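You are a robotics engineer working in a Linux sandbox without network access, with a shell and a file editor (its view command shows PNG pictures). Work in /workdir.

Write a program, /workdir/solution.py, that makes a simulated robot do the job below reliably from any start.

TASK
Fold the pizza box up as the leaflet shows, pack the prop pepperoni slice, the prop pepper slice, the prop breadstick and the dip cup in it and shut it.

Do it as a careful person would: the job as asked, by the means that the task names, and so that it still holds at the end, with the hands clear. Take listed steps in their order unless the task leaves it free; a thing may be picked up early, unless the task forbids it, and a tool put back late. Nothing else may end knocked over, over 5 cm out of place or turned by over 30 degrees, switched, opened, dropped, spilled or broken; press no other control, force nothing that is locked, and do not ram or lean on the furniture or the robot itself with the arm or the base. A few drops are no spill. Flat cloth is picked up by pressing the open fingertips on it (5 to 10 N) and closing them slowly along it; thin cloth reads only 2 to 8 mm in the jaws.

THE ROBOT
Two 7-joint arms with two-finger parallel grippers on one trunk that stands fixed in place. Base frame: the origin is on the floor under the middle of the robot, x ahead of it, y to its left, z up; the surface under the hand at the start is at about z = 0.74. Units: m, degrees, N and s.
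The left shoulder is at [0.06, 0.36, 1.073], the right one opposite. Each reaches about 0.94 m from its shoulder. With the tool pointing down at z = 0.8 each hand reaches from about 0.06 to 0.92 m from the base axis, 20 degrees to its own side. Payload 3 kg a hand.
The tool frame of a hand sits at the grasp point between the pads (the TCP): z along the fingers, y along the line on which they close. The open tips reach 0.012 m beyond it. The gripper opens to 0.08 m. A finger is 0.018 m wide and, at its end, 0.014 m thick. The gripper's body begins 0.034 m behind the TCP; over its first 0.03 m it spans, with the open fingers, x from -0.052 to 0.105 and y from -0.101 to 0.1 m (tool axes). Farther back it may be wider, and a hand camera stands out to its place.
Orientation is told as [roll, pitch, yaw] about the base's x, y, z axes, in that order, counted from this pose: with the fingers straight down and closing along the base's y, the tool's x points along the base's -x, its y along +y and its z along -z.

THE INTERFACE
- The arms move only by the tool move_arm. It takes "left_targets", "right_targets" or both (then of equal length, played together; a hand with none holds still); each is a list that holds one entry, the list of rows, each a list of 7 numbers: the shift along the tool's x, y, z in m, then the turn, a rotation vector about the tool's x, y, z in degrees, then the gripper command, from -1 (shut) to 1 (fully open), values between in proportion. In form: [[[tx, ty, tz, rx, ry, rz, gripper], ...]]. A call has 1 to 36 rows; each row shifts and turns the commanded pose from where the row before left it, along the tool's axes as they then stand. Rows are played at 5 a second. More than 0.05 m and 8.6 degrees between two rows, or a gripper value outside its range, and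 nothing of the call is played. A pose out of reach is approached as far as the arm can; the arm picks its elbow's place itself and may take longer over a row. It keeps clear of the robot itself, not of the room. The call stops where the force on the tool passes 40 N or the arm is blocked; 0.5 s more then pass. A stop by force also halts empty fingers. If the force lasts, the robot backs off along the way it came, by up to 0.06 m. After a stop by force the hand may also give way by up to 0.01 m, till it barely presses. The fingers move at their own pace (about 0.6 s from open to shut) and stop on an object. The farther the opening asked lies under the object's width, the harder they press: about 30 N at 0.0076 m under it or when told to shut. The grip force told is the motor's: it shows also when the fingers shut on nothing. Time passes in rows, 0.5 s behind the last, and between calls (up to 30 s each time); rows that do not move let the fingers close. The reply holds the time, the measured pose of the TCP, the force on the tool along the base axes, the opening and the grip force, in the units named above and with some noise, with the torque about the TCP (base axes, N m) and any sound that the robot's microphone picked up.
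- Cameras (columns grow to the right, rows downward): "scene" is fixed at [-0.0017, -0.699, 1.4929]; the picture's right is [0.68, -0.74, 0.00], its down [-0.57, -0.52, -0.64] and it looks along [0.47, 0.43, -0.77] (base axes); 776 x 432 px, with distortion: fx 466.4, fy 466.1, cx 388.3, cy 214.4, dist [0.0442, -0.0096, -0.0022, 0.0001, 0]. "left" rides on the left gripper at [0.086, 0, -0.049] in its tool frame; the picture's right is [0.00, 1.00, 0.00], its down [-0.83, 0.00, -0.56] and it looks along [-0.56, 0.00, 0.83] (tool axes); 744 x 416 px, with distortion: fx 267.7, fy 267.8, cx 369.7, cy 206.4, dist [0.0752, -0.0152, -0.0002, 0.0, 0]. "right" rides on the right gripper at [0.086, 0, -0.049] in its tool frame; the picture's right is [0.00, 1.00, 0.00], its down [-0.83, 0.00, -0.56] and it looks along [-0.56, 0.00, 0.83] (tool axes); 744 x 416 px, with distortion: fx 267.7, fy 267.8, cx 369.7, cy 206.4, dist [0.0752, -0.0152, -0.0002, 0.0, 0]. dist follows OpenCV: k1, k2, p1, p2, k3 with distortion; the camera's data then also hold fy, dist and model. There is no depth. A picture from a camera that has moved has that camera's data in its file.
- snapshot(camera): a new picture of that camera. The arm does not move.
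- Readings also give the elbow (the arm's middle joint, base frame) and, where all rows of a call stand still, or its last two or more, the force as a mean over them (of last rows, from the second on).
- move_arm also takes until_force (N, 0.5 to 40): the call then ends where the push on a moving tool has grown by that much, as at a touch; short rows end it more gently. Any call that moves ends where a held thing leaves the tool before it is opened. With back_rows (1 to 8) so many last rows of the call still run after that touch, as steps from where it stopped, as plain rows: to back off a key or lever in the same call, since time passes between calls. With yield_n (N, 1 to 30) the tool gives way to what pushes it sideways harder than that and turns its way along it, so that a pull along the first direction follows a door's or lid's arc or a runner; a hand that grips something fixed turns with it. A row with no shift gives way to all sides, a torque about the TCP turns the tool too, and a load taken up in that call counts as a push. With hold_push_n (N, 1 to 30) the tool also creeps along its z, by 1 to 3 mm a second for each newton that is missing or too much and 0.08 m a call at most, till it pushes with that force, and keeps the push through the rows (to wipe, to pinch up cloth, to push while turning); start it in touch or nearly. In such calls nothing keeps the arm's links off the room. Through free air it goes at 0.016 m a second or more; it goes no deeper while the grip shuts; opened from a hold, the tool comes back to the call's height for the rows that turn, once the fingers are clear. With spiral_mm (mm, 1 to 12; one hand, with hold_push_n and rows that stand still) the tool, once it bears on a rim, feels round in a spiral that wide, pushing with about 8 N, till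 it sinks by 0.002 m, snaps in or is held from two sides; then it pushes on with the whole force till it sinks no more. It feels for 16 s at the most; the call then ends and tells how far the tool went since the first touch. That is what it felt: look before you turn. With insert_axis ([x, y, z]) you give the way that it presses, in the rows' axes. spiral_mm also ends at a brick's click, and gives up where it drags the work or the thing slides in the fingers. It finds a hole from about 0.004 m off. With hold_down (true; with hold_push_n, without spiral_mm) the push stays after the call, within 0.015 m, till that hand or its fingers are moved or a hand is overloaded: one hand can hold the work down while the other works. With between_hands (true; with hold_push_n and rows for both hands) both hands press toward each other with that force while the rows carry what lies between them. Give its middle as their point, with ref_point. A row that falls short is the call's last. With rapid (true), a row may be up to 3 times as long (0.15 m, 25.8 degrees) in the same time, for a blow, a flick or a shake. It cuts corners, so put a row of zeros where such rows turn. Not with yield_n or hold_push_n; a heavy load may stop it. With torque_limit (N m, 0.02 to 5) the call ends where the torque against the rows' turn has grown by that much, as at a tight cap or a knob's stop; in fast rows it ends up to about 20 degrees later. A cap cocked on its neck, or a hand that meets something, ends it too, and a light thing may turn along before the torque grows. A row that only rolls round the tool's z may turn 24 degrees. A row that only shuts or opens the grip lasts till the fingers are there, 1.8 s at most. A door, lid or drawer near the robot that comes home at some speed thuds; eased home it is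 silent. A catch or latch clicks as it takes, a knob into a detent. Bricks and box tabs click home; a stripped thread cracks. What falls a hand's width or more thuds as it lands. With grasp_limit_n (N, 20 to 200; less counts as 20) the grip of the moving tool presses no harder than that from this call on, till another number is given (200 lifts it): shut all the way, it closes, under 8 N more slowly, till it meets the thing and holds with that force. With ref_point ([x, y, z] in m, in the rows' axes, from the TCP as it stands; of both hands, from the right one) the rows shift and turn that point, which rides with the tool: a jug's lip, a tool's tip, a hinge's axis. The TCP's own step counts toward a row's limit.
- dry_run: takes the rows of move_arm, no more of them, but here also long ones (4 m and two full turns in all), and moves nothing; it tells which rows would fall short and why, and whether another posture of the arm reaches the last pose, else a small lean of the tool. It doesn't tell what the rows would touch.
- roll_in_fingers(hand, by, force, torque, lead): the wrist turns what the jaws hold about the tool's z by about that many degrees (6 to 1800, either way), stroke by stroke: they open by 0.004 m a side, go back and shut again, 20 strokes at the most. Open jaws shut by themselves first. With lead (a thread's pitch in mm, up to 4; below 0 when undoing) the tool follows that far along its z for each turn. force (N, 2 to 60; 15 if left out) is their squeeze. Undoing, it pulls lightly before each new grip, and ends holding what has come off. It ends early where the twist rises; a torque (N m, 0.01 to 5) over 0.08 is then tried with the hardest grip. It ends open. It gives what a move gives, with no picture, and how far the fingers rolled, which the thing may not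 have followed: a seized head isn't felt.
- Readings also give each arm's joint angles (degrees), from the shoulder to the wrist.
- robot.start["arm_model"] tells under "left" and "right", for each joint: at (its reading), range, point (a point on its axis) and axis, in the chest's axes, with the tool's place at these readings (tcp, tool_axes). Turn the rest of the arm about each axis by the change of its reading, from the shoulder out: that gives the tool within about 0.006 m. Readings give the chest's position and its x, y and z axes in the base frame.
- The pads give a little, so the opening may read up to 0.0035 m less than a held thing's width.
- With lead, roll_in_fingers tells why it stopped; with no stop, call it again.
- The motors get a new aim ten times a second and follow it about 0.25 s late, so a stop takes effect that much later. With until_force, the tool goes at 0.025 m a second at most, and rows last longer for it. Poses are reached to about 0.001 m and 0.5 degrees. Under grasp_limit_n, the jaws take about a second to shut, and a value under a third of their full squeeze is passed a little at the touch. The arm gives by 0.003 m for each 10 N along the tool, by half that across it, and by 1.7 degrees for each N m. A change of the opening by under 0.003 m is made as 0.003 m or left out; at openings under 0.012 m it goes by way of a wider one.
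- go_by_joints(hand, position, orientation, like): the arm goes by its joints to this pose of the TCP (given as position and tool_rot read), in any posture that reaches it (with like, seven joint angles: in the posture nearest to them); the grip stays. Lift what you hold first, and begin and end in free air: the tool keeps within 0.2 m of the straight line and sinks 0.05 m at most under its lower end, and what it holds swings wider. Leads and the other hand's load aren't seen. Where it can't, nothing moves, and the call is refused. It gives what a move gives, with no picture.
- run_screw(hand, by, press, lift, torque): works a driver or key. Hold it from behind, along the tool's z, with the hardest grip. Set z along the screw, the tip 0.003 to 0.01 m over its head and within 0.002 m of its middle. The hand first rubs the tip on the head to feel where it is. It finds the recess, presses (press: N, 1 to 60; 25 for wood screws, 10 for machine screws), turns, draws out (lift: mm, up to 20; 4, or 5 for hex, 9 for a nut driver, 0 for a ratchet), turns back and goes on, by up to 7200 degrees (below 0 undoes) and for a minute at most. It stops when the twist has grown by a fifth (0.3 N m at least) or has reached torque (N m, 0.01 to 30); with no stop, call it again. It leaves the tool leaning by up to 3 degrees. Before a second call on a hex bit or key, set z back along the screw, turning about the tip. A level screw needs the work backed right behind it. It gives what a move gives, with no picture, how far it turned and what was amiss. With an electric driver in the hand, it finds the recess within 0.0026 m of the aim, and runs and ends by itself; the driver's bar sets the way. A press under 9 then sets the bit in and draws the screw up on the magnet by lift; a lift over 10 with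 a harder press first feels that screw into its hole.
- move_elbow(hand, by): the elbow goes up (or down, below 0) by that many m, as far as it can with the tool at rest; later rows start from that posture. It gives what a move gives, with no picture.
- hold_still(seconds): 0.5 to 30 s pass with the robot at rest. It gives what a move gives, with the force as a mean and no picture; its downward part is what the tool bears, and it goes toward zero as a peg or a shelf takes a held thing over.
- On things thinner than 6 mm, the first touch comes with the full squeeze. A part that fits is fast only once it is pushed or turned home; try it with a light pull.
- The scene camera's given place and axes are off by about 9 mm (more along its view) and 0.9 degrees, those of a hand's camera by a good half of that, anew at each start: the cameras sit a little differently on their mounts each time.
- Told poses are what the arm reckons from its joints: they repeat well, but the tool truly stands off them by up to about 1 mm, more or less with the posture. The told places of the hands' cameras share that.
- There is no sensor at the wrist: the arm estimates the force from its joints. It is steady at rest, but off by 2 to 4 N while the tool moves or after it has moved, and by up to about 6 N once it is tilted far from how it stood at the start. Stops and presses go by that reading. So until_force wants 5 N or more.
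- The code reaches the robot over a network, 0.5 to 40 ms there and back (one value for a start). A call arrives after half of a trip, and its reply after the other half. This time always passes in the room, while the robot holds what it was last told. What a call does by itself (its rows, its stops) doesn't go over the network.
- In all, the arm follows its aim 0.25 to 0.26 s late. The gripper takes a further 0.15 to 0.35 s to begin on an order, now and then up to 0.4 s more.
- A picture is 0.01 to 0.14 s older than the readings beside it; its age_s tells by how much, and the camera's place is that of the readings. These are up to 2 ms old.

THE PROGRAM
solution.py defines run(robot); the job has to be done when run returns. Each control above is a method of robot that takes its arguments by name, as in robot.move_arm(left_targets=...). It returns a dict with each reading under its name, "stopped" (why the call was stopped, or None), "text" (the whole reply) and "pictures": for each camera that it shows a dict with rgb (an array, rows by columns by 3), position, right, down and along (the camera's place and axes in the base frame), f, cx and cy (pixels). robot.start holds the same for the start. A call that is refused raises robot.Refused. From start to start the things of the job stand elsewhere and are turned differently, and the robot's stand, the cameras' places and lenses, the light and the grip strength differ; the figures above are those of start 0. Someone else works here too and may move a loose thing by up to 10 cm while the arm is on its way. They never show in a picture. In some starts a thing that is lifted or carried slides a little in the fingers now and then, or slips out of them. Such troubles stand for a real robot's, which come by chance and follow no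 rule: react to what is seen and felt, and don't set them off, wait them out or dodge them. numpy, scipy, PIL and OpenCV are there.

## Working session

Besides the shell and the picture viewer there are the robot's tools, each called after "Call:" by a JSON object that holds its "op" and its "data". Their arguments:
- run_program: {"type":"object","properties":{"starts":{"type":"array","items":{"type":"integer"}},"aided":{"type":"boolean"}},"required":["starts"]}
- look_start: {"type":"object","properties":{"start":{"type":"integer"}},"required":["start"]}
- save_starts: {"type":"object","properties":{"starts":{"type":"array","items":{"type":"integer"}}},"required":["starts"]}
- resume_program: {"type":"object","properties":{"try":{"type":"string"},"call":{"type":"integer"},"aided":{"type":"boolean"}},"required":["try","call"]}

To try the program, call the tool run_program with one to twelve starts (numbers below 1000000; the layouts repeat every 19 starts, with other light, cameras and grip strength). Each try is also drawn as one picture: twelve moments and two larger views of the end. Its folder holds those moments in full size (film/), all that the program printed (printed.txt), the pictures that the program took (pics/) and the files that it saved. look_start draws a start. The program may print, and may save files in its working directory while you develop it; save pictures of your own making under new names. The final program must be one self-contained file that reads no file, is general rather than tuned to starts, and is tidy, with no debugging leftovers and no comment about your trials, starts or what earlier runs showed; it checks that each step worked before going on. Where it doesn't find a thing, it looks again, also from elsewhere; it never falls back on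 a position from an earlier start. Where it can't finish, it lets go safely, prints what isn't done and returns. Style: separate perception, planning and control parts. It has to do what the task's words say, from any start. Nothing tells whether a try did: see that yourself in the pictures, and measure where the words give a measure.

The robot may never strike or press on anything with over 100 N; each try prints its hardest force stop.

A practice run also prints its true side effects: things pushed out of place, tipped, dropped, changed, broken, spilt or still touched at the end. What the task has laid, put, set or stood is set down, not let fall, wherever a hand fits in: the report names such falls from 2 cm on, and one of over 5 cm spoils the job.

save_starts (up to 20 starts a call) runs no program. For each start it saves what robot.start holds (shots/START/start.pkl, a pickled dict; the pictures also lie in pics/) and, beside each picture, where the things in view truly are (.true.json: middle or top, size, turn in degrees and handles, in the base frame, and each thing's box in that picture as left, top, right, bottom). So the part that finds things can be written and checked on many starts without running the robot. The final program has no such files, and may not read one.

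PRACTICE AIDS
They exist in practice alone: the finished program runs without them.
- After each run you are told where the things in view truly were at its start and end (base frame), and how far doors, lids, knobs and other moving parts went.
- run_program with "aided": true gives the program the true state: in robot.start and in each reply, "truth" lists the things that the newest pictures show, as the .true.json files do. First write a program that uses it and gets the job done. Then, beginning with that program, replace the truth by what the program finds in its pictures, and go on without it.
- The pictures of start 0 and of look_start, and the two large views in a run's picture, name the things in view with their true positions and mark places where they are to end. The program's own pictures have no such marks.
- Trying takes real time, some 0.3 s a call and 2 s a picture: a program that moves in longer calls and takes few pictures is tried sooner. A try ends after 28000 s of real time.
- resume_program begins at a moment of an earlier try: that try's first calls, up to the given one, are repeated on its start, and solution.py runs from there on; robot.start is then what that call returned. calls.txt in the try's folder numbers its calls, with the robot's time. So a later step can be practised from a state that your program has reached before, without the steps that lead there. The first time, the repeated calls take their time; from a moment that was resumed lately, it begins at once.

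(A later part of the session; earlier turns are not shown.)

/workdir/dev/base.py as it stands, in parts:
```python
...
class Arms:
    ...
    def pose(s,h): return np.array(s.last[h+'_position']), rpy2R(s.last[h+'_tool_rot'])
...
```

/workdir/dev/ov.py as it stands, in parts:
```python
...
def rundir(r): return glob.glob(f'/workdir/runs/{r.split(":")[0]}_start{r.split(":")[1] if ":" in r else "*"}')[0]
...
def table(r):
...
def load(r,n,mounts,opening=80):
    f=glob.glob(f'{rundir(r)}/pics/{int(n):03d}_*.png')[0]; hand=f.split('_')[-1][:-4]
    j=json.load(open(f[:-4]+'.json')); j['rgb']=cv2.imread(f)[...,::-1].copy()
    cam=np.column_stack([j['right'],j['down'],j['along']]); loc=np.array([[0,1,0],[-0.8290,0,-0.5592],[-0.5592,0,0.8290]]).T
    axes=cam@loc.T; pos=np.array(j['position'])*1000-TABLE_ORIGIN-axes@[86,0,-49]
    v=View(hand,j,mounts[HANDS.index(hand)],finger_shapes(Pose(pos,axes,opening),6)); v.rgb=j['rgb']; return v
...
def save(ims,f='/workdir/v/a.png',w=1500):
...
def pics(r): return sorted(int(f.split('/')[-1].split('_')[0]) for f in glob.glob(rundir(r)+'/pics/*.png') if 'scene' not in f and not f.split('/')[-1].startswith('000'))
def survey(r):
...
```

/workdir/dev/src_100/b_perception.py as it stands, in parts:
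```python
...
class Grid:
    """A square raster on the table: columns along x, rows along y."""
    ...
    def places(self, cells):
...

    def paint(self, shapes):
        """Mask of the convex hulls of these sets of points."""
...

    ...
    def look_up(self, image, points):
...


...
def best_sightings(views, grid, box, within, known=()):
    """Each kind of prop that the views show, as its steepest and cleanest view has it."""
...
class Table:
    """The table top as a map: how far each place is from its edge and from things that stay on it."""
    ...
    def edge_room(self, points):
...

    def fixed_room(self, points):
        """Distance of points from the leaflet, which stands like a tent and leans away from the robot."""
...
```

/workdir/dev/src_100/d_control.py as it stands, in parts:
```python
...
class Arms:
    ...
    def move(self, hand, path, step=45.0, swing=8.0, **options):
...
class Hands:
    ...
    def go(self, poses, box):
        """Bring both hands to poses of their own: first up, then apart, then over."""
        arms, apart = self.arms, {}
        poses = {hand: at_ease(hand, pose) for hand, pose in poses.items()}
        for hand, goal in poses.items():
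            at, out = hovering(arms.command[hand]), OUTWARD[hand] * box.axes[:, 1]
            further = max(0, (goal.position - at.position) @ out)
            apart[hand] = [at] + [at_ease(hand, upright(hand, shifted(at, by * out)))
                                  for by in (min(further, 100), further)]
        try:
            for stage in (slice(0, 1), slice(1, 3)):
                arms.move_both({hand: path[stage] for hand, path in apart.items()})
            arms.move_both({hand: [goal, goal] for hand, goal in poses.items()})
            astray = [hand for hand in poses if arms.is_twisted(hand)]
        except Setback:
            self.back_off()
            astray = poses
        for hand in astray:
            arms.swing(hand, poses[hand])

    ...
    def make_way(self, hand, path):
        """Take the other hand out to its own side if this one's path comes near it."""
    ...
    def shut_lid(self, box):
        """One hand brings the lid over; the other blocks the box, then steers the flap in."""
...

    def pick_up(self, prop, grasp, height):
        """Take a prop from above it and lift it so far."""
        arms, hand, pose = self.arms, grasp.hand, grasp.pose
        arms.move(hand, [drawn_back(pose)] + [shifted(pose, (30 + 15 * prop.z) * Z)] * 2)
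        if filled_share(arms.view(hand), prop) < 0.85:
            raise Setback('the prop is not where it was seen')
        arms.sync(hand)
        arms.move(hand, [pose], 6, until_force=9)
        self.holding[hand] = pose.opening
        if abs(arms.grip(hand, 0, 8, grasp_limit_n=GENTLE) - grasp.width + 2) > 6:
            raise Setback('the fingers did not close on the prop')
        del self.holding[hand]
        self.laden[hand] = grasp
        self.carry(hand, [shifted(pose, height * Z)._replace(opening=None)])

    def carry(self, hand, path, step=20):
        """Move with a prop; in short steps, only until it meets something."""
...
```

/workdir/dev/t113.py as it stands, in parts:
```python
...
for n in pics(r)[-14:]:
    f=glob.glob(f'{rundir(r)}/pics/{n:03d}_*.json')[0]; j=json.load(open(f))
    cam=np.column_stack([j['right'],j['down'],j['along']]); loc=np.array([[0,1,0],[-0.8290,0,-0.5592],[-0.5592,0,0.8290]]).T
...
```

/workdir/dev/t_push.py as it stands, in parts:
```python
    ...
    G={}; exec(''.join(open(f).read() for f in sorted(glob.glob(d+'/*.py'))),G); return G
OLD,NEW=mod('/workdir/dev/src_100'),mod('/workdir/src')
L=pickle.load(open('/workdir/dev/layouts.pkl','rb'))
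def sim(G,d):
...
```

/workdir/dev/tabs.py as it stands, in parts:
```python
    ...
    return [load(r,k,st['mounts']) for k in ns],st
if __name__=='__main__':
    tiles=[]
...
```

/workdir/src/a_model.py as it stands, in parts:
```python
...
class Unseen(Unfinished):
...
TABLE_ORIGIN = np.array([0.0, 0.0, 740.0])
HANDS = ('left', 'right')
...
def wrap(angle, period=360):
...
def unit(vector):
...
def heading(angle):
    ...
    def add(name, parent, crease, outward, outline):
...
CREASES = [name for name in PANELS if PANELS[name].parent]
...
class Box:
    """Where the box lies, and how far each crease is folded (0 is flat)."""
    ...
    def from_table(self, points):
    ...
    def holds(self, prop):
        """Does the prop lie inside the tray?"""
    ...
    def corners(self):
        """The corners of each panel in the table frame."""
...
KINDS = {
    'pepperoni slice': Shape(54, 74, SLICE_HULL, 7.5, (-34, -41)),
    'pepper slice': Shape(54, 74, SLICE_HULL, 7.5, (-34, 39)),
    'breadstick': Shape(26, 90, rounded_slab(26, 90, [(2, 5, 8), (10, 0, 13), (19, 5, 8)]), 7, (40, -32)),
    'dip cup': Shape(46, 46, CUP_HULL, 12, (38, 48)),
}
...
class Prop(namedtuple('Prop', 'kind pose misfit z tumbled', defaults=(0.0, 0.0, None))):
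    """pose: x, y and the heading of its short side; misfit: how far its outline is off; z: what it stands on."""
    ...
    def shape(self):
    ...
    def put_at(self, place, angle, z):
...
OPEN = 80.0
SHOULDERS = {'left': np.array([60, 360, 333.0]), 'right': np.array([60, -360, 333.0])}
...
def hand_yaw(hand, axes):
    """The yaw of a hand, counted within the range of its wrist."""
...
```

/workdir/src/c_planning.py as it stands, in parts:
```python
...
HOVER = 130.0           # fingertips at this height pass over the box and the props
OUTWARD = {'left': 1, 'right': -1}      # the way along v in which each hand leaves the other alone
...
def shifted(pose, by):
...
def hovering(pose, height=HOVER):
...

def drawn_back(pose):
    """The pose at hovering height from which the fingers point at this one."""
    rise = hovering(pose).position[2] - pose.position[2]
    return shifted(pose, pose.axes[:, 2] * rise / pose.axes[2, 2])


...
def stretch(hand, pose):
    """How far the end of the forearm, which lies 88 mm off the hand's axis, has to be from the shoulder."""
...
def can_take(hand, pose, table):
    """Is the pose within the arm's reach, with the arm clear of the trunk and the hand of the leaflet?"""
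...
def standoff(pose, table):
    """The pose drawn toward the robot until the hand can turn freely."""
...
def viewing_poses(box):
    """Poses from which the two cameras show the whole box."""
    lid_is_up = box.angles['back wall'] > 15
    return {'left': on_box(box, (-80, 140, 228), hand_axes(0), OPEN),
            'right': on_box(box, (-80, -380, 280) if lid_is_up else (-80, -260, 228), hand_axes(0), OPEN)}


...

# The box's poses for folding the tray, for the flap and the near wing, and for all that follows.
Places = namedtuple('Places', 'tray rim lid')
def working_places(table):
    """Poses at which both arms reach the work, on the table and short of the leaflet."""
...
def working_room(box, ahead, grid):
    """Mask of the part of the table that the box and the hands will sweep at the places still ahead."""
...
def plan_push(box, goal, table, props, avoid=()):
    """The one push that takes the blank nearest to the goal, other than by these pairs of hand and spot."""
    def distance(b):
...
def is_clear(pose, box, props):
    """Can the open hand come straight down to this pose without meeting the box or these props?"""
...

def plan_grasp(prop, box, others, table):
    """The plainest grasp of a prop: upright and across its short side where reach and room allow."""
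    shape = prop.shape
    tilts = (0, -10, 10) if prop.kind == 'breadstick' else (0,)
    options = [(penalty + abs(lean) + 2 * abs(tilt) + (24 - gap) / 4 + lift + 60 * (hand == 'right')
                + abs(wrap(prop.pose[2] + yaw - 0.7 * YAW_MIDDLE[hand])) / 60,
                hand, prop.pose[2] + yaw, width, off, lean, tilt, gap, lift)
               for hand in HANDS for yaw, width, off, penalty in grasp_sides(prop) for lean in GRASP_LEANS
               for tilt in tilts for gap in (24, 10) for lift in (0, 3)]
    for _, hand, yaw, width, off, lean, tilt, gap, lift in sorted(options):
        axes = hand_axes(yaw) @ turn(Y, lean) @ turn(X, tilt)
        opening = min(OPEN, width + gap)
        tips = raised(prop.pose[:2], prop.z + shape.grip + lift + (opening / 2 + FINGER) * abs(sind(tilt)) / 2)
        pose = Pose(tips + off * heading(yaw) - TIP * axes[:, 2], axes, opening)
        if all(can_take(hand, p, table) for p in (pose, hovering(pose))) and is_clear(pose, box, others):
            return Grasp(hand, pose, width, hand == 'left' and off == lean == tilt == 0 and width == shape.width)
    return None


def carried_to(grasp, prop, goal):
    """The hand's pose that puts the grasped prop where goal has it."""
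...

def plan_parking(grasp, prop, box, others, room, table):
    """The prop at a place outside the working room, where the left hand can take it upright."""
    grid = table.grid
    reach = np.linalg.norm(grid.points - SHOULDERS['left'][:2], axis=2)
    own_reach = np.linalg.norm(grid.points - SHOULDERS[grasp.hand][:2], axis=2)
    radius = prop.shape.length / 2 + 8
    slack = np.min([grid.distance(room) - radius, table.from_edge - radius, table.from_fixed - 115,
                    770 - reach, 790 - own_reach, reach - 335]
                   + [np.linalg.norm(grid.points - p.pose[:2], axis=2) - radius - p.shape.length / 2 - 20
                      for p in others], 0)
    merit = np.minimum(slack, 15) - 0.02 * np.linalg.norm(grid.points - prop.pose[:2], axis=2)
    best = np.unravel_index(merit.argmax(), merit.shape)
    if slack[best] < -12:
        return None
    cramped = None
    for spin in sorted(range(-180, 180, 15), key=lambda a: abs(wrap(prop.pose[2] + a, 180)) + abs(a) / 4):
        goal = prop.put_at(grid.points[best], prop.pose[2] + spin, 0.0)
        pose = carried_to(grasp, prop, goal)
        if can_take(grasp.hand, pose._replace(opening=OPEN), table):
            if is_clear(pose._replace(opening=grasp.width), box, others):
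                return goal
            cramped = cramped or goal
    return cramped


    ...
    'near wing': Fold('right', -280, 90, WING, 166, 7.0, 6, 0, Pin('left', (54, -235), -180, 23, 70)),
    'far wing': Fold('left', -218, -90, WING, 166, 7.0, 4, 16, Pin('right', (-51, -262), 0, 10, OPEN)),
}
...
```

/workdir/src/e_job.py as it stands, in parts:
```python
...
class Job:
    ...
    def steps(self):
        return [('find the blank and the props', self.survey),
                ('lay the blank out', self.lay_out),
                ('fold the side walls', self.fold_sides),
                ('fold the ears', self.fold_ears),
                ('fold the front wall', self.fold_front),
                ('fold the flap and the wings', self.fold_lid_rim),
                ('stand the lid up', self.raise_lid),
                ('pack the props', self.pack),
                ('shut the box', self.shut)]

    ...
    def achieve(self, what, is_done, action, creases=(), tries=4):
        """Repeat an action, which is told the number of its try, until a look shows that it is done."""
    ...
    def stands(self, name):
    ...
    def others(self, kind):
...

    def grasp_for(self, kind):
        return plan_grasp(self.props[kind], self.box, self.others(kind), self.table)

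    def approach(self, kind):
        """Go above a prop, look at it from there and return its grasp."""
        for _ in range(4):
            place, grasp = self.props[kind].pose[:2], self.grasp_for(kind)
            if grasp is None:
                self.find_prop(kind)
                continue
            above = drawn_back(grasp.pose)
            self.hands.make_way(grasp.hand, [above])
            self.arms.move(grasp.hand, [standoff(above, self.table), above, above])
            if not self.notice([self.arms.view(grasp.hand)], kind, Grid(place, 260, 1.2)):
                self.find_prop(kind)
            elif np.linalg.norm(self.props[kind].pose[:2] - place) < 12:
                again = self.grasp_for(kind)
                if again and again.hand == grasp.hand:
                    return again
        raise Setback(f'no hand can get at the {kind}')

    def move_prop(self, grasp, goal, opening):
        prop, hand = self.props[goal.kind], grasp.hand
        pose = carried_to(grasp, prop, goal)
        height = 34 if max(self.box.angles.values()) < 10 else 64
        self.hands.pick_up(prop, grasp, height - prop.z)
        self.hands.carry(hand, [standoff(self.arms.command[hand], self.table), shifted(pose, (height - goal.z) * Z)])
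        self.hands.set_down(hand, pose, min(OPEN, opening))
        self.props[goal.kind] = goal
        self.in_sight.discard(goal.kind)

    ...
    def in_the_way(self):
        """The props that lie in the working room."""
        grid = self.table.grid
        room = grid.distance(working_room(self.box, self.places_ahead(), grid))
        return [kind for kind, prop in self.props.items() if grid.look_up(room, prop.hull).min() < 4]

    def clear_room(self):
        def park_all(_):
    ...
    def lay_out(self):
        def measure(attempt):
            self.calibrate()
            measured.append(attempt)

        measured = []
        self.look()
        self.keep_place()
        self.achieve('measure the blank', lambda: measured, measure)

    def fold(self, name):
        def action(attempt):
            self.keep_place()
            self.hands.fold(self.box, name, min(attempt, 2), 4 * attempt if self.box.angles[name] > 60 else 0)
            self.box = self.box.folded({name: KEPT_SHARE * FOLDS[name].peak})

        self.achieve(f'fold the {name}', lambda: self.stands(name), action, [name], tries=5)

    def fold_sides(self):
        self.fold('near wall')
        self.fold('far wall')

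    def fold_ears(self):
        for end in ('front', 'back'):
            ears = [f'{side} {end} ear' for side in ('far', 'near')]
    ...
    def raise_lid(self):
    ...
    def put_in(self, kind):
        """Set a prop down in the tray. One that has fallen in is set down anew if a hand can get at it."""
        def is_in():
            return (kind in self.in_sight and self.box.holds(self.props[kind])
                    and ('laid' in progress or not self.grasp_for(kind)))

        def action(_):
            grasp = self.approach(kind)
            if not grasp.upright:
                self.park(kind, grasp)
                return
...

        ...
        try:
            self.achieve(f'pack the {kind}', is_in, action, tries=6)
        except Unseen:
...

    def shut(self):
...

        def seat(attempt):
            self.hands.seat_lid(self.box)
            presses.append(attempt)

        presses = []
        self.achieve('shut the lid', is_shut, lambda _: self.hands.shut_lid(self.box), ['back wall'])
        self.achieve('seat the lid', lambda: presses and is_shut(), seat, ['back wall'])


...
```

View /workdir/runs/103_start132/film.png

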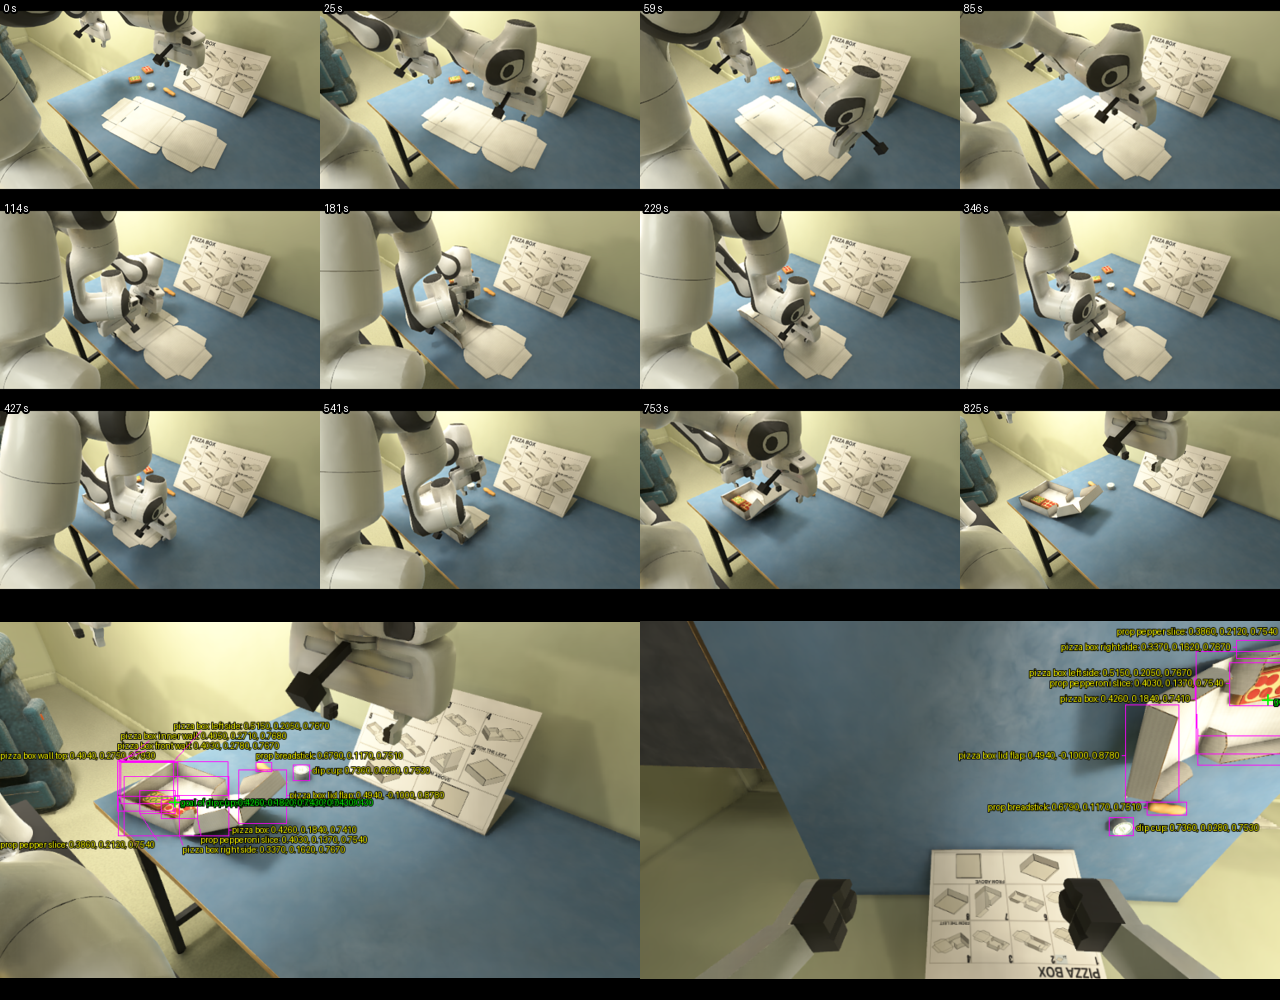

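```bash
cd /workdir && cat > dev/t_18.py <<'E'
import sys; sys.path.insert(0,'/workdir/dev')
from ov import *
def mod(d):
    G={}; exec(''.join(open(f).read() for f in sorted(glob.glob(d+'/*.py'))),G); return G
OLD=mod('/workdir/dev/src_100')
for r in ('103:132','103:113'):
    m,box,tb,views=survey(r)
    g=Grid((550,50),560,1.5); seen=best_sightings(views,g,box,tb.edge_room(g.points)>4,[])
    ang={**dict.fromkeys(CREASES,89.5),'back wall':40,'lid':11,'flap':78,'near wing':94,'far wing':94}
    b=Box(490,94,1,ang); p=seen['breadstick']
    for name,f in (('old',OLD['plan_grasp']),('new',plan_grasp)):
        q=f(p,b,[seen['dip cup']],tb)
        print(r,name,p.pose,q and (q.hand,q.pose.position,q.pose.axes[:,2]*100,hand_yaw(q.hand,q.pose.axes),q.pose.opening,stretch(q.hand,q.pose)))
    for n in pics(r)[-22:]:
        f=glob.glob(f'{rundir(r)}/pics/{n:03d}_*.json')[0]; j=json.load(open(f))
        cam=np.column_stack([j['right'],j['down'],j['along']]); loc=np.array([[0,1,0],[-0.8290,0,-0.5592],[-0.5592,0,0.8290]]).T
        axes=cam@loc.T; pos=np.array(j['position'])*1000-TABLE_ORIGIN-axes@[86,0,-49]
        hand=f.split('_')[-1][:-5]
        if r=='103:132': print(n,hand,pos,axes[:,2]*100,round(hand_yaw(hand,axes)))
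E
python dev/t_18.py; ls -d runs/*_start18 runs/*_start56 runs/*_start37 2>/dev/null; for d in runs/*_start56 runs/*_start18; do echo $d; grep -h park $d/looks.txt; tail -2 $d/printed.txt; done 2>/dev/null | tail -30
```

```text
103:132 old [769.5 -85.4 174.8] ('left', array([767.8, -81.2,  24.5]), array([ 14.3, -35.1, -92.5]), np.float64(-93.41477366625313), 50, np.float64(700.7546333533463))
103:132 new [769.5 -85.4 174.8] ('right', array([767.8, -81.2,  24.5]), array([ 14.3, -35.1, -92.5]), np.float64(86.58522633374687), 50, np.float64(685.0493151287418))
442 left [540.4 257.8 330.6] [  -0.2    0.1 -100. ] -80
443 right [ 539.5 -401.5  329.7] [   0.4    0.4 -100. ] 80
447 left [520.2 198.1 330.5] [  -0.8    0.  -100. ] -165
448 right [ 519.2 -330.5  329.4] [  -0.8   -0.6 -100. ] 165
454 left [488.5  89.7 142.2] [  -0.6    0.2 -100. ] -88
455 right [ 419.9 -292.7  291.5] [   0.4   -0.2 -100. ] 2
459 left [379.8 198.7 331.2] [   0.2    0.3 -100. ] 0
460 right [ 379.6 -330.7  329.8] [  -0.2    0.4 -100. ] 0
466 left [539.9 259.3 330.4] [   0.2   -1.  -100. ] -80
467 right [ 539.5 -400.6  329.7] [  -0.     0.1 -100. ] 80
471 left [520.6 199.2 330.1] [  -0.5    0.6 -100. ] -165
472 right [ 518.8 -330.3  330.2] [  -0.4   -0.3 -100. ] 165
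475 right [750.6 -38.2 140.9] [ 13.5 -34.8 -92.8] 86
477 right [ 765.6 -115.2   55. ] [ 21.4  31.8 -92.4] 82
490 left [404.6 227.7 239.9] [   0.9   -0.1 -100. ] 2
491 right [ 419.  -291.4  290.9] [   0.2   -0.1 -100. ] 2
495 left [404.9 227.6 241.2] [  -0.3   -0.1 -100. ] 2
496 right [ 418.9 -291.5  290.9] [   0.2   -0.1 -100. ] 2
500 left [405.  227.8 300.2] [  -0.3   -0.1 -100. ] 2
501 right [ 419.2 -291.3  351.4] [   0.2   -0.  -100. ] 2
505 left [405.4 227.3 350.3] [  -0.4   -0.1 -100. ] 2
506 right [ 418.8 -291.3  401.1] [   0.2   -0.  -100. ] 2
103:113 old [768.6 -82.6 174.8] ('left', array([766.7, -80.4,  22.1]), array([ 15.7, -18.6, -97. ]), np.float64(-94.3264218404938), 50, np.float64(709.9968862655276))
103:113 new [768.6 -82.6 174.8] ('left', array([766.7, -80.4,  22.1]), array([ 15.7, -18.6, -97. ]), np.float64(-94.3264218404938), 50, np.float64(709.9968862655276))
runs/084_start18
runs/092_start56
runs/092_start56
  park pepperoni [863.3 182.6 161.4]->[806. 244.] left lean w74
  park breadstic [772.9 -81.9 174.2]->[774. 136.] left lean w26
ALL DONE
clicks 2 cpu 28 real 1318s
runs/084_start18
  park pepperoni [863.  181.6 161.4]->[806. 248.] left lean w74
  park breadstic [738.7 -69.  142.2]->[686. 128.] left lean w26
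  park dip cup [809.9  54.2 120.6]->[758.  76.] left lean w46
STOPPED pack the props : the dip cup is nowhere to be seen
clicks 2 cpu 35 real 1500s
```

```bash
cd /workdir && sed -n 228,266p src/d_control.py; sed -n 409,449p src/d_control.py; sed -n '/^def working_places/,/^def pushed/p' src/c_planning.py; sed -n '/^def lid_point/,$p' src/c_planning.py
```

```text
    # --- Moving the box

    def push(self, hand, path, box):
        """Push the flat blank along, with the fingertips just clear of the table."""
        arms, start = self.arms, path[0]
        self.make_way(hand, path)
        arms.move(hand, [standoff(hovering(start), self.table)])
        self.hover(hand, start, box)
        arms.move(hand, [shifted(start, 20 * Z), shifted(start, 8 * Z)])
        arms.sync(hand)
        arms.touch(hand, [shifted(start, 3 * Z), shifted(start, -2.5 * Z)], 1)
        level = max(-0.3, arms.measured(hand).position[2] - start.position[2])
        if level > CARD:
            raise Setback('the fingers came down on something')
        arms.move(hand, [shifted(start, (level + 2.5) * Z)])
        arms.sync(hand)
        arms.move(hand, [shifted(pose, (level + 1.3) * Z) for pose in path], 8, 3)
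        back = shifted(path[-1], 5 * unit(path[-2].position - path[-1].position) + 3 * Z)
        arms.move(hand, [back, hovering(back), standoff(hovering(back), self.table)])

    def take_wall(self, box, name):
        """Grip a standing wall; returns the hand and its pose."""
        hand, pose = 'right' if name == 'near wall' else 'left', wall_grip(box, name)
        over = shifted(pose, -4.5 * box.axes[:, 0] * (name == 'near wall'))._replace(opening=32)
        self.hover(hand, over, box)
        self.holding[hand] = 32
        self.arms.move(hand, [over] + [pose._replace(opening=0)] * 5, grasp_limit_n=FIRM)
        return hand, pose

    def drag(self, box, name, goal):
        """Slide the box to a new pose by one of its walls."""
        hand, _ = self.take_wall(box, name)
        poses = [wall_grip(box.moved_to(box.pose + share * (goal - box.pose)), name) for share in (0.5, 1)]
        self.arms.move(hand, poses, 20, 3)
        self.let_go(hand)
        self.arms.lift(hand)

    # --- Folding

        arms.lift('left')

    def raise_lid(self, box):
        """Tip the box forward to get a hand under the lid, stand the lid up and ease it back."""
        arms = self.arms
        arms.move('right', [behind_lid(box, -400, 150, 55)])
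        _, grip = self.take_wall(box, 'front wall')
        arms.move('left', [pitched(box, grip, 98, -angle) for angle in (3, 6, 9, 12, 15, 17)])
        arms.move('right', [behind_lid(box, v, z, 55) for v, z in ((-380, 130), (-350, 62), (-300, 62))])
        arms.move('left', [pitched(box, grip, 98, -angle) for angle in (12, 9, 6, 3, 1, 0)])
        arms.move('right', [lid_pose(box, *p) for p in (
            (25, 160, 55), (35, 160, 55), (45, 160, 50), (55, 160, 42), (65, 160, 35), (75, 155, 28),
            (90, 155, 20), (100, 150, 15), (110, 150, 10), (118, 150, 5))], 15)
        arms.wait(CREASE_SET)
        arms.move('right', [lid_pose(box, total, 150, lean) for total, lean in (
            (100, 15), (90, 20), (70, 30), (50, 45), (40, 50))], 20)
        arms.move('right', [behind_lid(box, -340, 150, 50), behind_lid(box, -380, 230, 20)])
        self.let_go('left')
        arms.lift('left')

    def shut_lid(self, box):
        """One hand brings the lid over; the other blocks the box, then steers the flap in."""
        def pusher(total, reach=45):
            return lid_pose(box, total, reach, np.clip(175 - total, 5, 50), 7)

        arms = self.arms
        self.hover('left', before_front(box, 120, 90), box)
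        arms.move('left', [before_front(box, v, z) for v, z in ((120, 90), (108, 48), (99.5, 46))])
        arms.move('right', [behind_lid(box, -380, 230, 20), behind_lid(box, -340, 150, 50), pusher(40, 150)])
        arms.move('right', [pusher(*p) for p in ((50, 150), (70, 140), (90, 120), (100, 100), (110, 80),
                                                 (120, 60), (130, 45))], 15)
        arms.move('right', [pusher(total) for total in (140, 146, 152, 158, 161)], 3)
        arms.move('left', [before_front(box, v, z) for v, z in ((112, 52), (112, 90), (78, 90))], 8)
        for total, v, z in ((164, 79, 80), (167, 80, 71), (170, 82, 69), (173, 85, 69)):
            arms.move_both({'right': [pusher(total)], 'left': [before_front(box, v, z)]}, 5)
        arms.move('left', [before_front(box, 115, 75), before_front(box, 230, 100)])
        for total in (178, 184, 188):
            arms.move('right', [pusher(total)], 2)
        arms.wait(CREASE_SET)
        arms.lift('right', 200)

def working_places(table):
    """Poses at which both arms reach the work, on the table and short of the leaflet."""
    strip = table.grid.points[np.abs(table.grid.points[:, 0, 1] + 120) < 230].reshape(-1, 2)
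    near = np.median([row[table.edge_room(row) > 0, 0].min(initial=900)
                      for row in strip.reshape(-1, table.grid.shape[1], 2)])
    far = strip[table.grid.look_up(table.fixed, strip) > 0, 0].min(initial=2000)
    tray, rim = min(max(500, near + 165), far - 280), max(495, near + 155)
    y = 95 + 1.2 * (rim - 495)
    return Places(np.array([tray, np.interp(tray, [430, 500], [0, -110]), 0]),
                  np.array([rim, y, 0]), np.array([min(rim, far - 255), y, 0]))


def working_room(box, ahead, grid):
    """Mask of the part of the table that the box and the hands will sweep at the places still ahead."""
    def area(pose, u, back, front):
        return Box(*pose).to_table([(-u, back, 0), (u, back, 0), (u, front, 0), (-u, front, 0)])

    shapes = [area(pose, *extent) for pose in ahead[-2:] for extent in ((120, -420, 130), (190, -420, -150))]
    if len(ahead) == len(Places._fields):
        shapes += [area(ahead[0], 165, -420, 175), area(ahead[0], 105, 0, 240)]
    shapes += [np.vstack(box.moved_to(box.pose + share * (ahead[0] - box.pose)).corners())
               for share in np.linspace(0, 1, 6)]
    return grid.paint(shapes)


# --- Pushing the flat blank by its edges ------------------------------------------------

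BLANK_GYRATION = 165.0
PUSH_SPOTS = (
    [(np.array([s * u, v, 0.0]), -s * X) for s in (-1, 1)
     for u, v in [(SIDE_U + WALL, v) for v in (-72, -35, 15, 70)] + [(WING_U + WING, v) for v in (-225, -285)]]
    + [(np.array([u, FLAP_V - FLAP, 0.0]), Y) for u in (-45, 0, 45)] + [(np.array([0.0, 202.0, 0.0]), -Y)])
Push = namedtuple('Push', 'hand spot path result')


def pushed(box, spot, length):
def lid_point(total, reach):
    """(v, z) on the outside of the lid when the back wall and the lid are folded by the total together."""
    back = min(90, 0.72 * total)
    way = [heading(180 - a)[:2] for a in (back, total, total - 90)]
    return (-END_V, CARD / 2) + WALL * way[0] + reach * way[1] + CARD / 2 * way[2]


def behind_lid(box, v, z, lean, depth=9):
    """The right hand, by the narrow side of its fingers, behind the lid."""
    return on_box(box, (0, v, z), hand_axes(90, lean, -Y), 60, (-depth, 0, TIP - 1.5))


def lid_pose(box, total, reach, lean, depth=9):
    return behind_lid(box, *lid_point(total, reach), lean, depth)


def before_front(box, v, z):
    """The left hand, by the narrow side of its fingers, in front of the box."""
    return on_box(box, (0, v, z), hand_axes(-90, 45), 60, (-8, 0, TIP - 1.5))
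```

```bash
cd /workdir && grep -h "" runs/0[89]*/printed.txt runs/1*/printed.txt | grep -v "^clicks\|ALL DONE\|packed and shut" | sed 's/row [0-9]*/row N/' | cut -c1-110 | sort | uniq -c | sort -rn | head -30; grep -n "def wall_grip" -A6 src/c_planning.py; grep -n "def holds" -A5 src/a_model.py
```

```text
      7 lock the front wall: stopped in row N (left hand): the force on the tool passed its limit at 40 N (the reading
      7 clear the props away: stopped in row N (left hand): the held thing left the tool; the commanded pose is now th
      6 pack the pepperoni slice: stopped in row N (left hand): the held thing left the tool; the commanded pose is no
      6 bring the box to its place: a pose was out of reach
      6 STOPPED fold the front wall : could not lock the front wall
      5 shut the lid: a pose was out of reach
      5 pack the pepperoni slice: a pose was out of reach
      5 pack the breadstick: stopped in row N (right hand): the force on the tool changed by as much as was asked; the
      4 pack the pepper slice: stopped in row N (left hand): the held thing left the tool; the commanded pose is now t
      4 pack the dip cup: the prop is not where it was seen
      4 clear the props away: the prop is not where it was seen
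      3 pack the breadstick: stopped in row N (left hand): the held thing left the tool; the commanded pose is now the
      3 lock the front wall: stopped in row N (left hand): the force on the tool passed its limit at 47 N (the reading
      3 lock the front wall: stopped in row N (left hand): the force on the tool passed its limit at 46 N (the reading
      3 fold the near wall: stopped in row N (left hand): the force on the tool passed its limit at 40 N (the readings
      2 pack the pepperoni slice: the prop is not where it was seen
      2 pack the pepper slice: the prop is not where it was seen
      2 pack the dip cup: stopped in row N (left hand): the held thing left the tool; the commanded pose is now the me
      2 lock the front wall: the inner wall does not come to the front wall
      2 fold the far wing: the finger came down on the card
      2 bring the box to its place: stopped in row N (right hand): the force on the tool passed its limit at 40 N (the
      1 right [ 301.1 -258.4   13.3] [-0.4  0.1 -0.9]
      1 reach 0 0 [11] 725.5
      1 reach -20 28 [26] 724.9
      1 reach -190 -44 [29] 719.9
      1 reach -190 -28 [26] 723.3
      1 pepperoni slice put at [950.5 219.   80. ] true [950. 219.  11.  80.] seen [950.5 219.   80. ]
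      1 pepperoni slice SETBACK the prop is not where it was seen 50 pick_up:1600 t=76 l [779.5 279.8  47.4] F[-1.6 -1
      1 pepper slice put at [942.3 236.   -5. ] true [944. 237.  11. 175.] seen [942.3 236.   -5. ]
      1 pepper slice put at [940.  220.6  -5. ] true [940. 221.  11. 175.] seen [940.  220.6  -5. ]
393:def wall_grip(box, name):
394-    """The pose in which a hand holds a standing wall by its faces."""
395-    if name == 'near wall':
396-        return on_box(box, (-SIDE_U, -58, 22), hand_axes(90))
397-    return on_box(box, (0, 93, 25), hand_axes(0))
398-
399-
146:    def holds(self, prop):
147-        """Does the prop lie inside the tray?"""
148-        return np.all(np.abs(self.from_table(raised(prop.pose[:2], 0))[:2]) < [SIDE_U - 10, END_V - 10])
149-
150-    def frames(self):
151-        """For each panel, the turn and shift that take its flat shape to where it is now."""
```

```bash
cd /workdir && python - <<'E'
import sys; sys.path.insert(0,'/workdir/dev'); from ed import *
sub(C,'''def drawn_back(pose):''','''def overhead(box):
    """The height at which the fingertips pass over the box as it stands."""
    return max(HOVER, np.vstack(box.corners())[:, 2].max() + 30)


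def drawn_back(pose):''')
sub(C,'def plan_grasp(prop, box, others, table):','def plan_grasp(prop, box, others, table, hands=HANDS):')
sub(C,'for hand in HANDS for yaw, width, off, penalty in grasp_sides','for hand in hands for yaw, width, off, penalty in grasp_sides')
sub(C,'''def plan_parking(''','''def before_lid(box, pose):
    """The pose moved forward until the hand can come in over the tray without meeting the lid."""
    return shifted(pose, max(0, -35 - box.from_table(pose.position)[1]) * box.axes[:, 1])


def plan_parking(''')
sub(D,'at, out = hovering(arms.command[hand]), OUTWARD[hand] * box.axes[:, 1]','at, out = hovering(arms.command[hand], overhead(box)), OUTWARD[hand] * box.axes[:, 1]')
sub(D,'''    def pick_up(self''','''    def go_above(self, grasp, box):
        """Bring a hand over the box and round the leaflet to where its fingers point at a prop."""
        arms, hand, above = self.arms, grasp.hand, drawn_back(grasp.pose)
        self.make_way(hand, [above])
        way = [hovering(standoff(pose, self.table), overhead(box)) for pose in (arms.command[hand], above)]
        arms.move(hand, way + [above, above])

    def pick_up(self''')
sub(J,'''    def grasp_for(self, kind):
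        return plan_grasp(self.props[kind], self.box, self.others(kind), self.table)''','''    def grasp_for(self, kind, hands=HANDS):
        return plan_grasp(self.props[kind], self.box, self.others(kind), self.table, hands)''')
sub(J,'''            above = drawn_back(grasp.pose)
            self.hands.make_way(grasp.hand, [above])
            self.arms.move(grasp.hand, [standoff(above, self.table), above, above])
''','''            self.hands.go_above(grasp, self.box)
''')
sub(J,'''                again = self.grasp_for(kind)
                if again and again.hand == grasp.hand:
                    return again
''','''                again = self.grasp_for(kind, [grasp.hand])
                if again:
                    if Rotation.from_matrix(grasp.pose.axes.T @ again.pose.axes).magnitude() > np.radians(32):
                        self.hands.go_above(again, self.box)
                    return again
''')
sub(J,'''        self.hands.carry(hand, [standoff(self.arms.command[hand], self.table), shifted(pose, (height - goal.z) * Z)])
''','''        way = [standoff(self.arms.command[hand], self.table)]
        if self.box.holds(goal):
            way.append(before_lid(self.box, way[0]))
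        self.hands.carry(hand, way + [shifted(pose, (height - goal.z) * Z)])
''')
sub(J,'''        return [kind for kind, prop in self.props.items() if grid.look_up(room, prop.hull).min() < 4]
''','''        return [kind for kind, prop in self.props.items()
                if kind not in self.packed and grid.look_up(room, prop.hull).min() < 4]
''')
sub(J,'''        self.achieve('measure the blank', lambda: measured, measure)
''','''        self.achieve('measure the blank', lambda: measured, measure)

    def fetch_props(self):
        """Bring outlying props within easy reach while the blank is still flat."""
        def is_outlying(kind):
            return (kind not in fetched and self.grasp_for(kind)
                    and not plan_grasp(self.props[kind], self.box, [], self.table).upright)

        def fetch(_):
            for kind in filter(is_outlying, KINDS):
                self.park(kind, self.approach(kind))
                fetched.add(kind)

        fetched = set()
        self.achieve('fetch the props', lambda: not any(map(is_outlying, KINDS)), fetch, tries=5)
''')
sub(J,'''                ('fold the side walls', self.fold_sides),''','''                ('fetch the props', self.fetch_props),
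                ('fold the side walls', self.fold_sides),''')
sub(J,"self.achieve(f'pack the {kind}', is_in, action, tries=6)","self.achieve(f'pack the {kind}', is_in, action, ['back wall'], tries=6)")
sub(J,'''        def seat(attempt):
            self.hands.seat_lid''','''        def bring_over(_):
            self.raise_lid()
            self.hands.shut_lid(self.box)

        def seat(attempt):
            self.hands.seat_lid''')
sub(J,"is_shut, lambda _: self.hands.shut_lid(self.box), ['back wall'])","is_shut, bring_over, ['back wall'])")
E
cat > dev/t_fetch.py <<'E'
import sys; sys.path.insert(0,'/workdir/dev')
from ov import *
from multiprocessing import Pool
L=pickle.load(open('/workdir/dev/layouts.pkl','rb'))
def sim(d,seed):
    t=Table.__new__(Table); t.__dict__.update(d['table']); t.grid=Grid((550,-100),800,4.0)
    box=Box(*d['box']); places=working_places(t); props={k:Prop(*p) for k,p in d['props'].items()}; log=[]
    rng=np.random.default_rng(seed)
    if seed:
        k=list(props)[rng.integers(4)]
        for _ in range(50):
            p=props[k]; q=p.put_at(p.pose[:2]+(heading(rng.uniform(0,360))*rng.uniform(40,100))[:2],p.pose[2],0.0)
            if t.edge_room(q.hull).min()>4 and t.fixed_room(q.hull).min()>25 and min(np.linalg.norm(o.pose[:2]-q.pose[:2]) for kk,o in props.items() if kk!=k)>90 and t.grid.look_up(t.grid.distance(t.grid.paint(box.corners())),q.hull).min()>15: props[k]=q; break
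    def park(k,tag):
        room=working_room(box,places,t.grid)
        oth=[p for kk,p in props.items() if kk!=k]; g=plan_grasp(props[k],box,oth,t)
        if g is None: log.append(tag+'NOGRASP'); return
        goal=plan_parking(g,props[k],box,oth,room,t)
        if goal is None: log.append(tag+'NOPARK'); return
        props[k]=goal
        if tag: log.append(f'{k[:9]}:{g.hand[0]}{np.int32(goal.pose[:2])}')
    for n in range(12):
        dist=t.grid.distance(working_room(box,places,t.grid))
        for k in sorted(props,key=lambda k:-props[k].pose[1]):
            if t.grid.look_up(dist,props[k].hull).min()<4: park(k,'')
        if np.all(np.abs(box.pose-places[0])<[14,18,4]): break
        p=plan_push(box,places[0],t,props.values())
        if p is None: log.append('NOPUSH'); break
        box=p.result
    for k in KINDS:
        if plan_grasp(props[k],box,[p for kk,p in props.items() if kk!=k],t) and not plan_grasp(props[k],box,[],t).upright: park(k,'F')
    b=Box(*places[2],{**dict.fromkeys(CREASES,89.5),'back wall':40,'lid':11,'flap':78,'near wing':94,'far wing':94})
    ks=list(KINDS)
    log+=['|'+''.join(str(getattr(plan_grasp(props[k],b,[props[o] for o in ks[i+1:]],t),'upright',None))[0] for i,k in enumerate(ks))]
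    return ' '.join(log)
def one(s): return s,sim(L[s],0),[r for r in (sim(L[s],s*100+i) for i in range(12)) if 'NO' in r or not r.endswith('TTTT')]
with Pool(2) as p:
    for s,a,b in p.map(one,sorted(L)): print(s,a,b or '')
E
time python dev/t_fetch.py; python dev/lint.py
```

```text
100 |TTTT 
101 pepper sl:l[802 224] |TTTT ['|TNTT']
102 |TTTT 
103 pepper sl:l[810 312] breadstic:l[750  56] |TTTT 
104 pepperoni:l[766  96] |TTTT 
105 |TTTT 
106 |TTTT 
107 |TTTT 
108 |TTTT 
109 |TTTT ['NOPARK NOPARK NOPARK NOPARK NOPARK NOPUSH |TTTT', 'NOPARK NOPARK NOPUSH |TTTT']
110 |TTTT 
111 |TTTT 
112 pepper sl:l[766  96] |TTTT 
113 pepperoni:l[806 244] breadstic:l[670 264] |TTTT ['pepperoni:l[806 244] |TTNT', 'pepperoni:l[806 244] |TTNT']
114 |TTTT 
115 |TTTT 
116 pepperoni:l[806 256] |TTTT 
117 |TTTT 
118 |TTTT 
unused def run
undefined set()
real	0m49.949s
user	1m32.607s
sys	0m3.225s
```

```bash
cd /workdir && cat > dev/t_park.py <<'E'
import sys; sys.path.insert(0,'/workdir/dev')
from ov import *
from multiprocessing import Pool
L=pickle.load(open('/workdir/dev/layouts.pkl','rb'))
def sim(s,seed,draw=False):
    d=L[s]; t=Table.__new__(Table); t.__dict__.update(d['table']); t.grid=Grid((550,-100),800,4.0)
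    box=Box(*d['box']); places=working_places(t); props={k:Prop(*p) for k,p in d['props'].items()}; worst=99
    rng=np.random.default_rng(seed); k=list(props)[rng.integers(4)]
    for _ in range(50):
        p=props[k]; q=p.put_at(p.pose[:2]+(heading(rng.uniform(0,360))*rng.uniform(40,100))[:2],p.pose[2],0.0)
        if t.edge_room(q.hull).min()>4 and t.fixed_room(q.hull).min()>25 and min(np.linalg.norm(o.pose[:2]-q.pose[:2]) for kk,o in props.items() if kk!=k)>90 and t.grid.look_up(t.grid.distance(t.grid.paint(box.corners())),q.hull).min()>15: props[k]=q; break
    room=working_room(box,places,t.grid); dist=t.grid.distance(room); res='ok'
    for k in sorted(props,key=lambda k:-props[k].pose[1]):
        if t.grid.look_up(dist,props[k].hull).min()<4:
            oth=[p for kk,p in props.items() if kk!=k]; g=plan_grasp(props[k],box,oth,t)
            goal=g and plan_parking(g,props[k],box,oth,room,t)
            if goal is None: res='NOPARK '+k if g else 'NOGRASP '+k; break
            props[k]=goal
    if res=='ok':
        for k in props:
            if t.grid.look_up(dist,props[k].hull).min()<4: res='STILL '+k
    if draw:
        im=np.zeros(t.grid.shape+(3,),np.uint8); im[t.from_edge>0]=(150,100,60); im[room>0]=(90,90,90); im[t.grid.paint(box.corners())>0]=(220,220,220); im[t.fixed>0]=(0,0,160)
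        reach=np.linalg.norm(t.grid.points-SHOULDERS['left'][:2],axis=2); im[np.abs(reach-770)<2]=255; im[np.abs(reach-335)<2]=255; im[np.abs(t.from_fixed-115)<2]=(0,0,255)
        im[t.grid.paint([p.hull for p in props.values()])>0]=(0,200,255)
        return cv2.resize(im[::-1][60:330,90:330],None,fx=2,fy=2,interpolation=cv2.INTER_NEAREST)
    return res
def one(s): return s,[(i,r) for i in range(60) for r in [sim(s,s*100+i)] if r!='ok']
if __name__=='__main__':
    with Pool(2) as p: R=p.map(one,sorted(L))
    for s,b in R:
        if b: print(s,len(b),b[:6])
    bad=[(s,i) for s,b in R for i,_ in b[:3]][:3]
    if bad: save([sim(s,s*100+i,True) for s,i in bad])
E
time python dev/t_park.py
```

```text
109 3 [(0, 'NOPARK pepperoni slice'), (5, 'NOPARK pepperoni slice'), (17, 'NOPARK pepper slice')]
real	0m45.835s
user	1m15.458s
sys	0m8.551s
```

View /workdir/v/a.png

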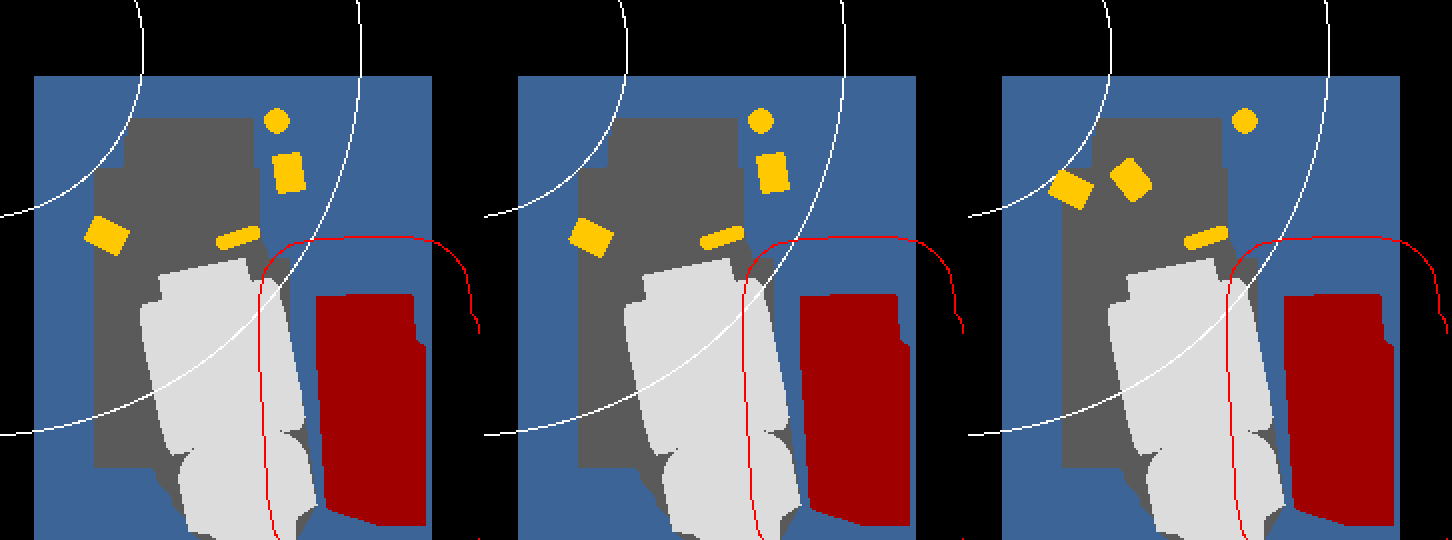

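```bash
cd /workdir && cat > dev/t_park2.py <<'E'
import sys; sys.path.insert(0,'/workdir/dev')
import t_park as T, numpy as np
pp=T.plan_parking
def spy(g,p,box,oth,room,t):
    r=pp(g,p,box,oth,room,t)
    if r is None: print(p.kind,p.pose,g.hand,g.pose.position,g.pose.axes[:,2]*100,round(T.hand_yaw(g.hand,g.pose.axes)),g.width,[(o.kind[:8],o.pose) for o in oth],box.pose)
    return r
T.plan_parking=spy
for i in (0,5,17): T.sim(109,10900+i)
E
python dev/t_park2.py; sed -n '/^def plan_parking/,/^def plan_packing/p' src/c_planning.py
```

```text
pepperoni slice [322.   -8.9  64. ] left [322.   -8.9  19.5] [   0.    0. -100.] -26 54 [('pepper s', array([686. , 116. ,   8.5])), ('dip cup', array([662. , 220. ,   1.3])), ('breadsti', array([584.6, -13.1, -71.8]))] [ 552.2 -270.7   11.6]
pepperoni slice [322.8 -12.9  64. ] left [322.8 -12.9  19.5] [   0.    0. -100.] -26 54 [('pepper s', array([686. , 116. ,   8.5])), ('dip cup', array([662. , 220. ,   1.3])), ('breadsti', array([584.6, -13.1, -71.8]))] [ 552.2 -270.7   11.6]
pepper slice [434.3 102.2  38.5] left [434.3 102.2  19.5] [   0.    0. -100.] -52 54 [('dip cup', array([662. , 220. ,   1.3])), ('breadsti', array([584.6, -13.1, -71.8])), ('pepperon', array([314.6,  83.1,  64. ]))] [ 552.2 -270.7   11.6]
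def plan_parking(grasp, prop, box, others, room, table):
    """The prop at a place outside the working room, where the left hand can take it upright."""
    grid = table.grid
    reach = np.linalg.norm(grid.points - SHOULDERS['left'][:2], axis=2)
    own_reach = np.linalg.norm(grid.points - SHOULDERS[grasp.hand][:2], axis=2)
    radius = prop.shape.length / 2 + 8
    slack = np.min([grid.distance(room) - radius, table.from_edge - radius, table.from_fixed - 115,
                    770 - reach, 790 - own_reach, reach - 335]
                   + [np.linalg.norm(grid.points - p.pose[:2], axis=2) - radius - p.shape.length / 2 - 20
                      for p in others], 0)
    merit = np.minimum(slack, 15) - 0.02 * np.linalg.norm(grid.points - prop.pose[:2], axis=2)
    best = np.unravel_index(merit.argmax(), merit.shape)
    if slack[best] < -12:
        return None
    cramped = None
    for spin in sorted(range(-180, 180, 15), key=lambda a: abs(wrap(prop.pose[2] + a, 180)) + abs(a) / 4):
        goal = prop.put_at(grid.points[best], prop.pose[2] + spin, 0.0)
        pose = carried_to(grasp, prop, goal)
        if can_take(grasp.hand, pose._replace(opening=OPEN), table):
            if is_clear(pose._replace(opening=grasp.width), box, others):
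                return goal
            cramped = cramped or goal
    return cramped


def plan_packing(grasp, prop, box, others):
```

```bash
cd /workdir && python - <<'E'
import sys; sys.path.insert(0,'/workdir/dev'); from ed import *
a=open(C).read(); i=a.index('def plan_parking'); j=a.index('def plan_packing')
a=a[:i]+'''def parking_places(hand, prop, others, room, table):
    """Places outside the working room where the left hand can take a prop upright, the roomy and near ones first."""
    def distance(point):
        return np.linalg.norm(grid.points - point[:2], axis=2)

    grid, radius = table.grid, prop.shape.length / 2 + 8
    reach, off_trunk = distance(SHOULDERS['left']), (grid.points - SHOULDERS['left'][:2]) @ unit([2, 1])
    slack = np.min([grid.distance(room) - radius, table.from_edge - radius, table.from_fixed - 115,
                    770 - reach, 790 - distance(SHOULDERS[hand]), reach - 335, off_trunk - 25]
                   + [distance(p.pose) - radius - p.shape.length / 2 - 20 for p in others], 0)
    merit = np.where(slack < -12, -np.inf, np.minimum(slack, 15) - 0.02 * distance(prop.pose))
    while np.isfinite(merit.max()):
        place = grid.points[np.unravel_index(merit.argmax(), merit.shape)]
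        yield place
        merit[distance(place) < 25] = -np.inf


def plan_parking(grasp, prop, box, others, room, table):
    """The prop where this grasp can set it down out of the way, lengthwise to the robot's front if it can be."""
    spins = sorted(range(-180, 180, 15), key=lambda a: abs(wrap(prop.pose[2] + a, 180)) + abs(a) / 4)
    for place in parking_places(grasp.hand, prop, others, room, table):
        for goal in (prop.put_at(place, prop.pose[2] + spin, 0.0) for spin in spins):
            pose = carried_to(grasp, prop, goal)
            if (can_take(grasp.hand, pose._replace(opening=OPEN), table)
                    and is_clear(pose._replace(opening=grasp.width), box, others)):
                return goal
    return None


'''+a[j:]
open(C,'w').write(a)
E
python dev/t_park.py; python dev/t_fetch.py; python dev/t_push.py; python dev/lint.py
```

```text
100 |TTTT 
101 pepper sl:l[802 224] |TTTT ['|TNTT']
102 |TTTT 
103 pepper sl:l[810 312] breadstic:l[750  56] |TTTT 
104 pepperoni:l[766  96] |TTTT 
105 |TTTT 
106 |TTTT 
107 |TTTT 
108 |TTTT 
109 |TTTT 
110 |TTTT 
111 |TTTT 
112 pepper sl:l[766  96] |TTTT 
113 pepperoni:l[806 244] breadstic:l[670 264] |TTTT ['pepperoni:l[806 244] |TTNT', 'pepperoni:l[806 244] |TTNT']
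114 |TTTT 
115 |TTTT 
116 pepperoni:l[806 256] |TTTT 
117 |TTTT 
118 |TTTT 
100 o4 t0  -1 R R R | T T T T 
101 t-4 o171 R R R R | T T T F 
102 o-5 R R | T T T T 
103 o7 R R R R L | T T F F 
104 p184  -1 R R L | T T T F 
105 t170  180 o181 R R R | T T T T 
106 o3 t179 R R | T T T T 
107 p184 o0  1 R R R R | T T T T 
108  0 R L | T T T T 
109 p1  8 o4 t-11 R R R R | T T T T 
110 p178 t174  3 R R R | T T T T 
111 o8  4 p-1 R R R R R | T T T T 
112 R L | T F T T 
113 R R | T F T F 
114 o176 t167 p181 R R R R R | T T T T 
115 o180 t-1 R R R | T T T T 
116 p-1  0 R L | T T T F 
117 o170 R L R | T T T T 
118 p184 t4 R | T T T T 
unused def run
undefined set()
```

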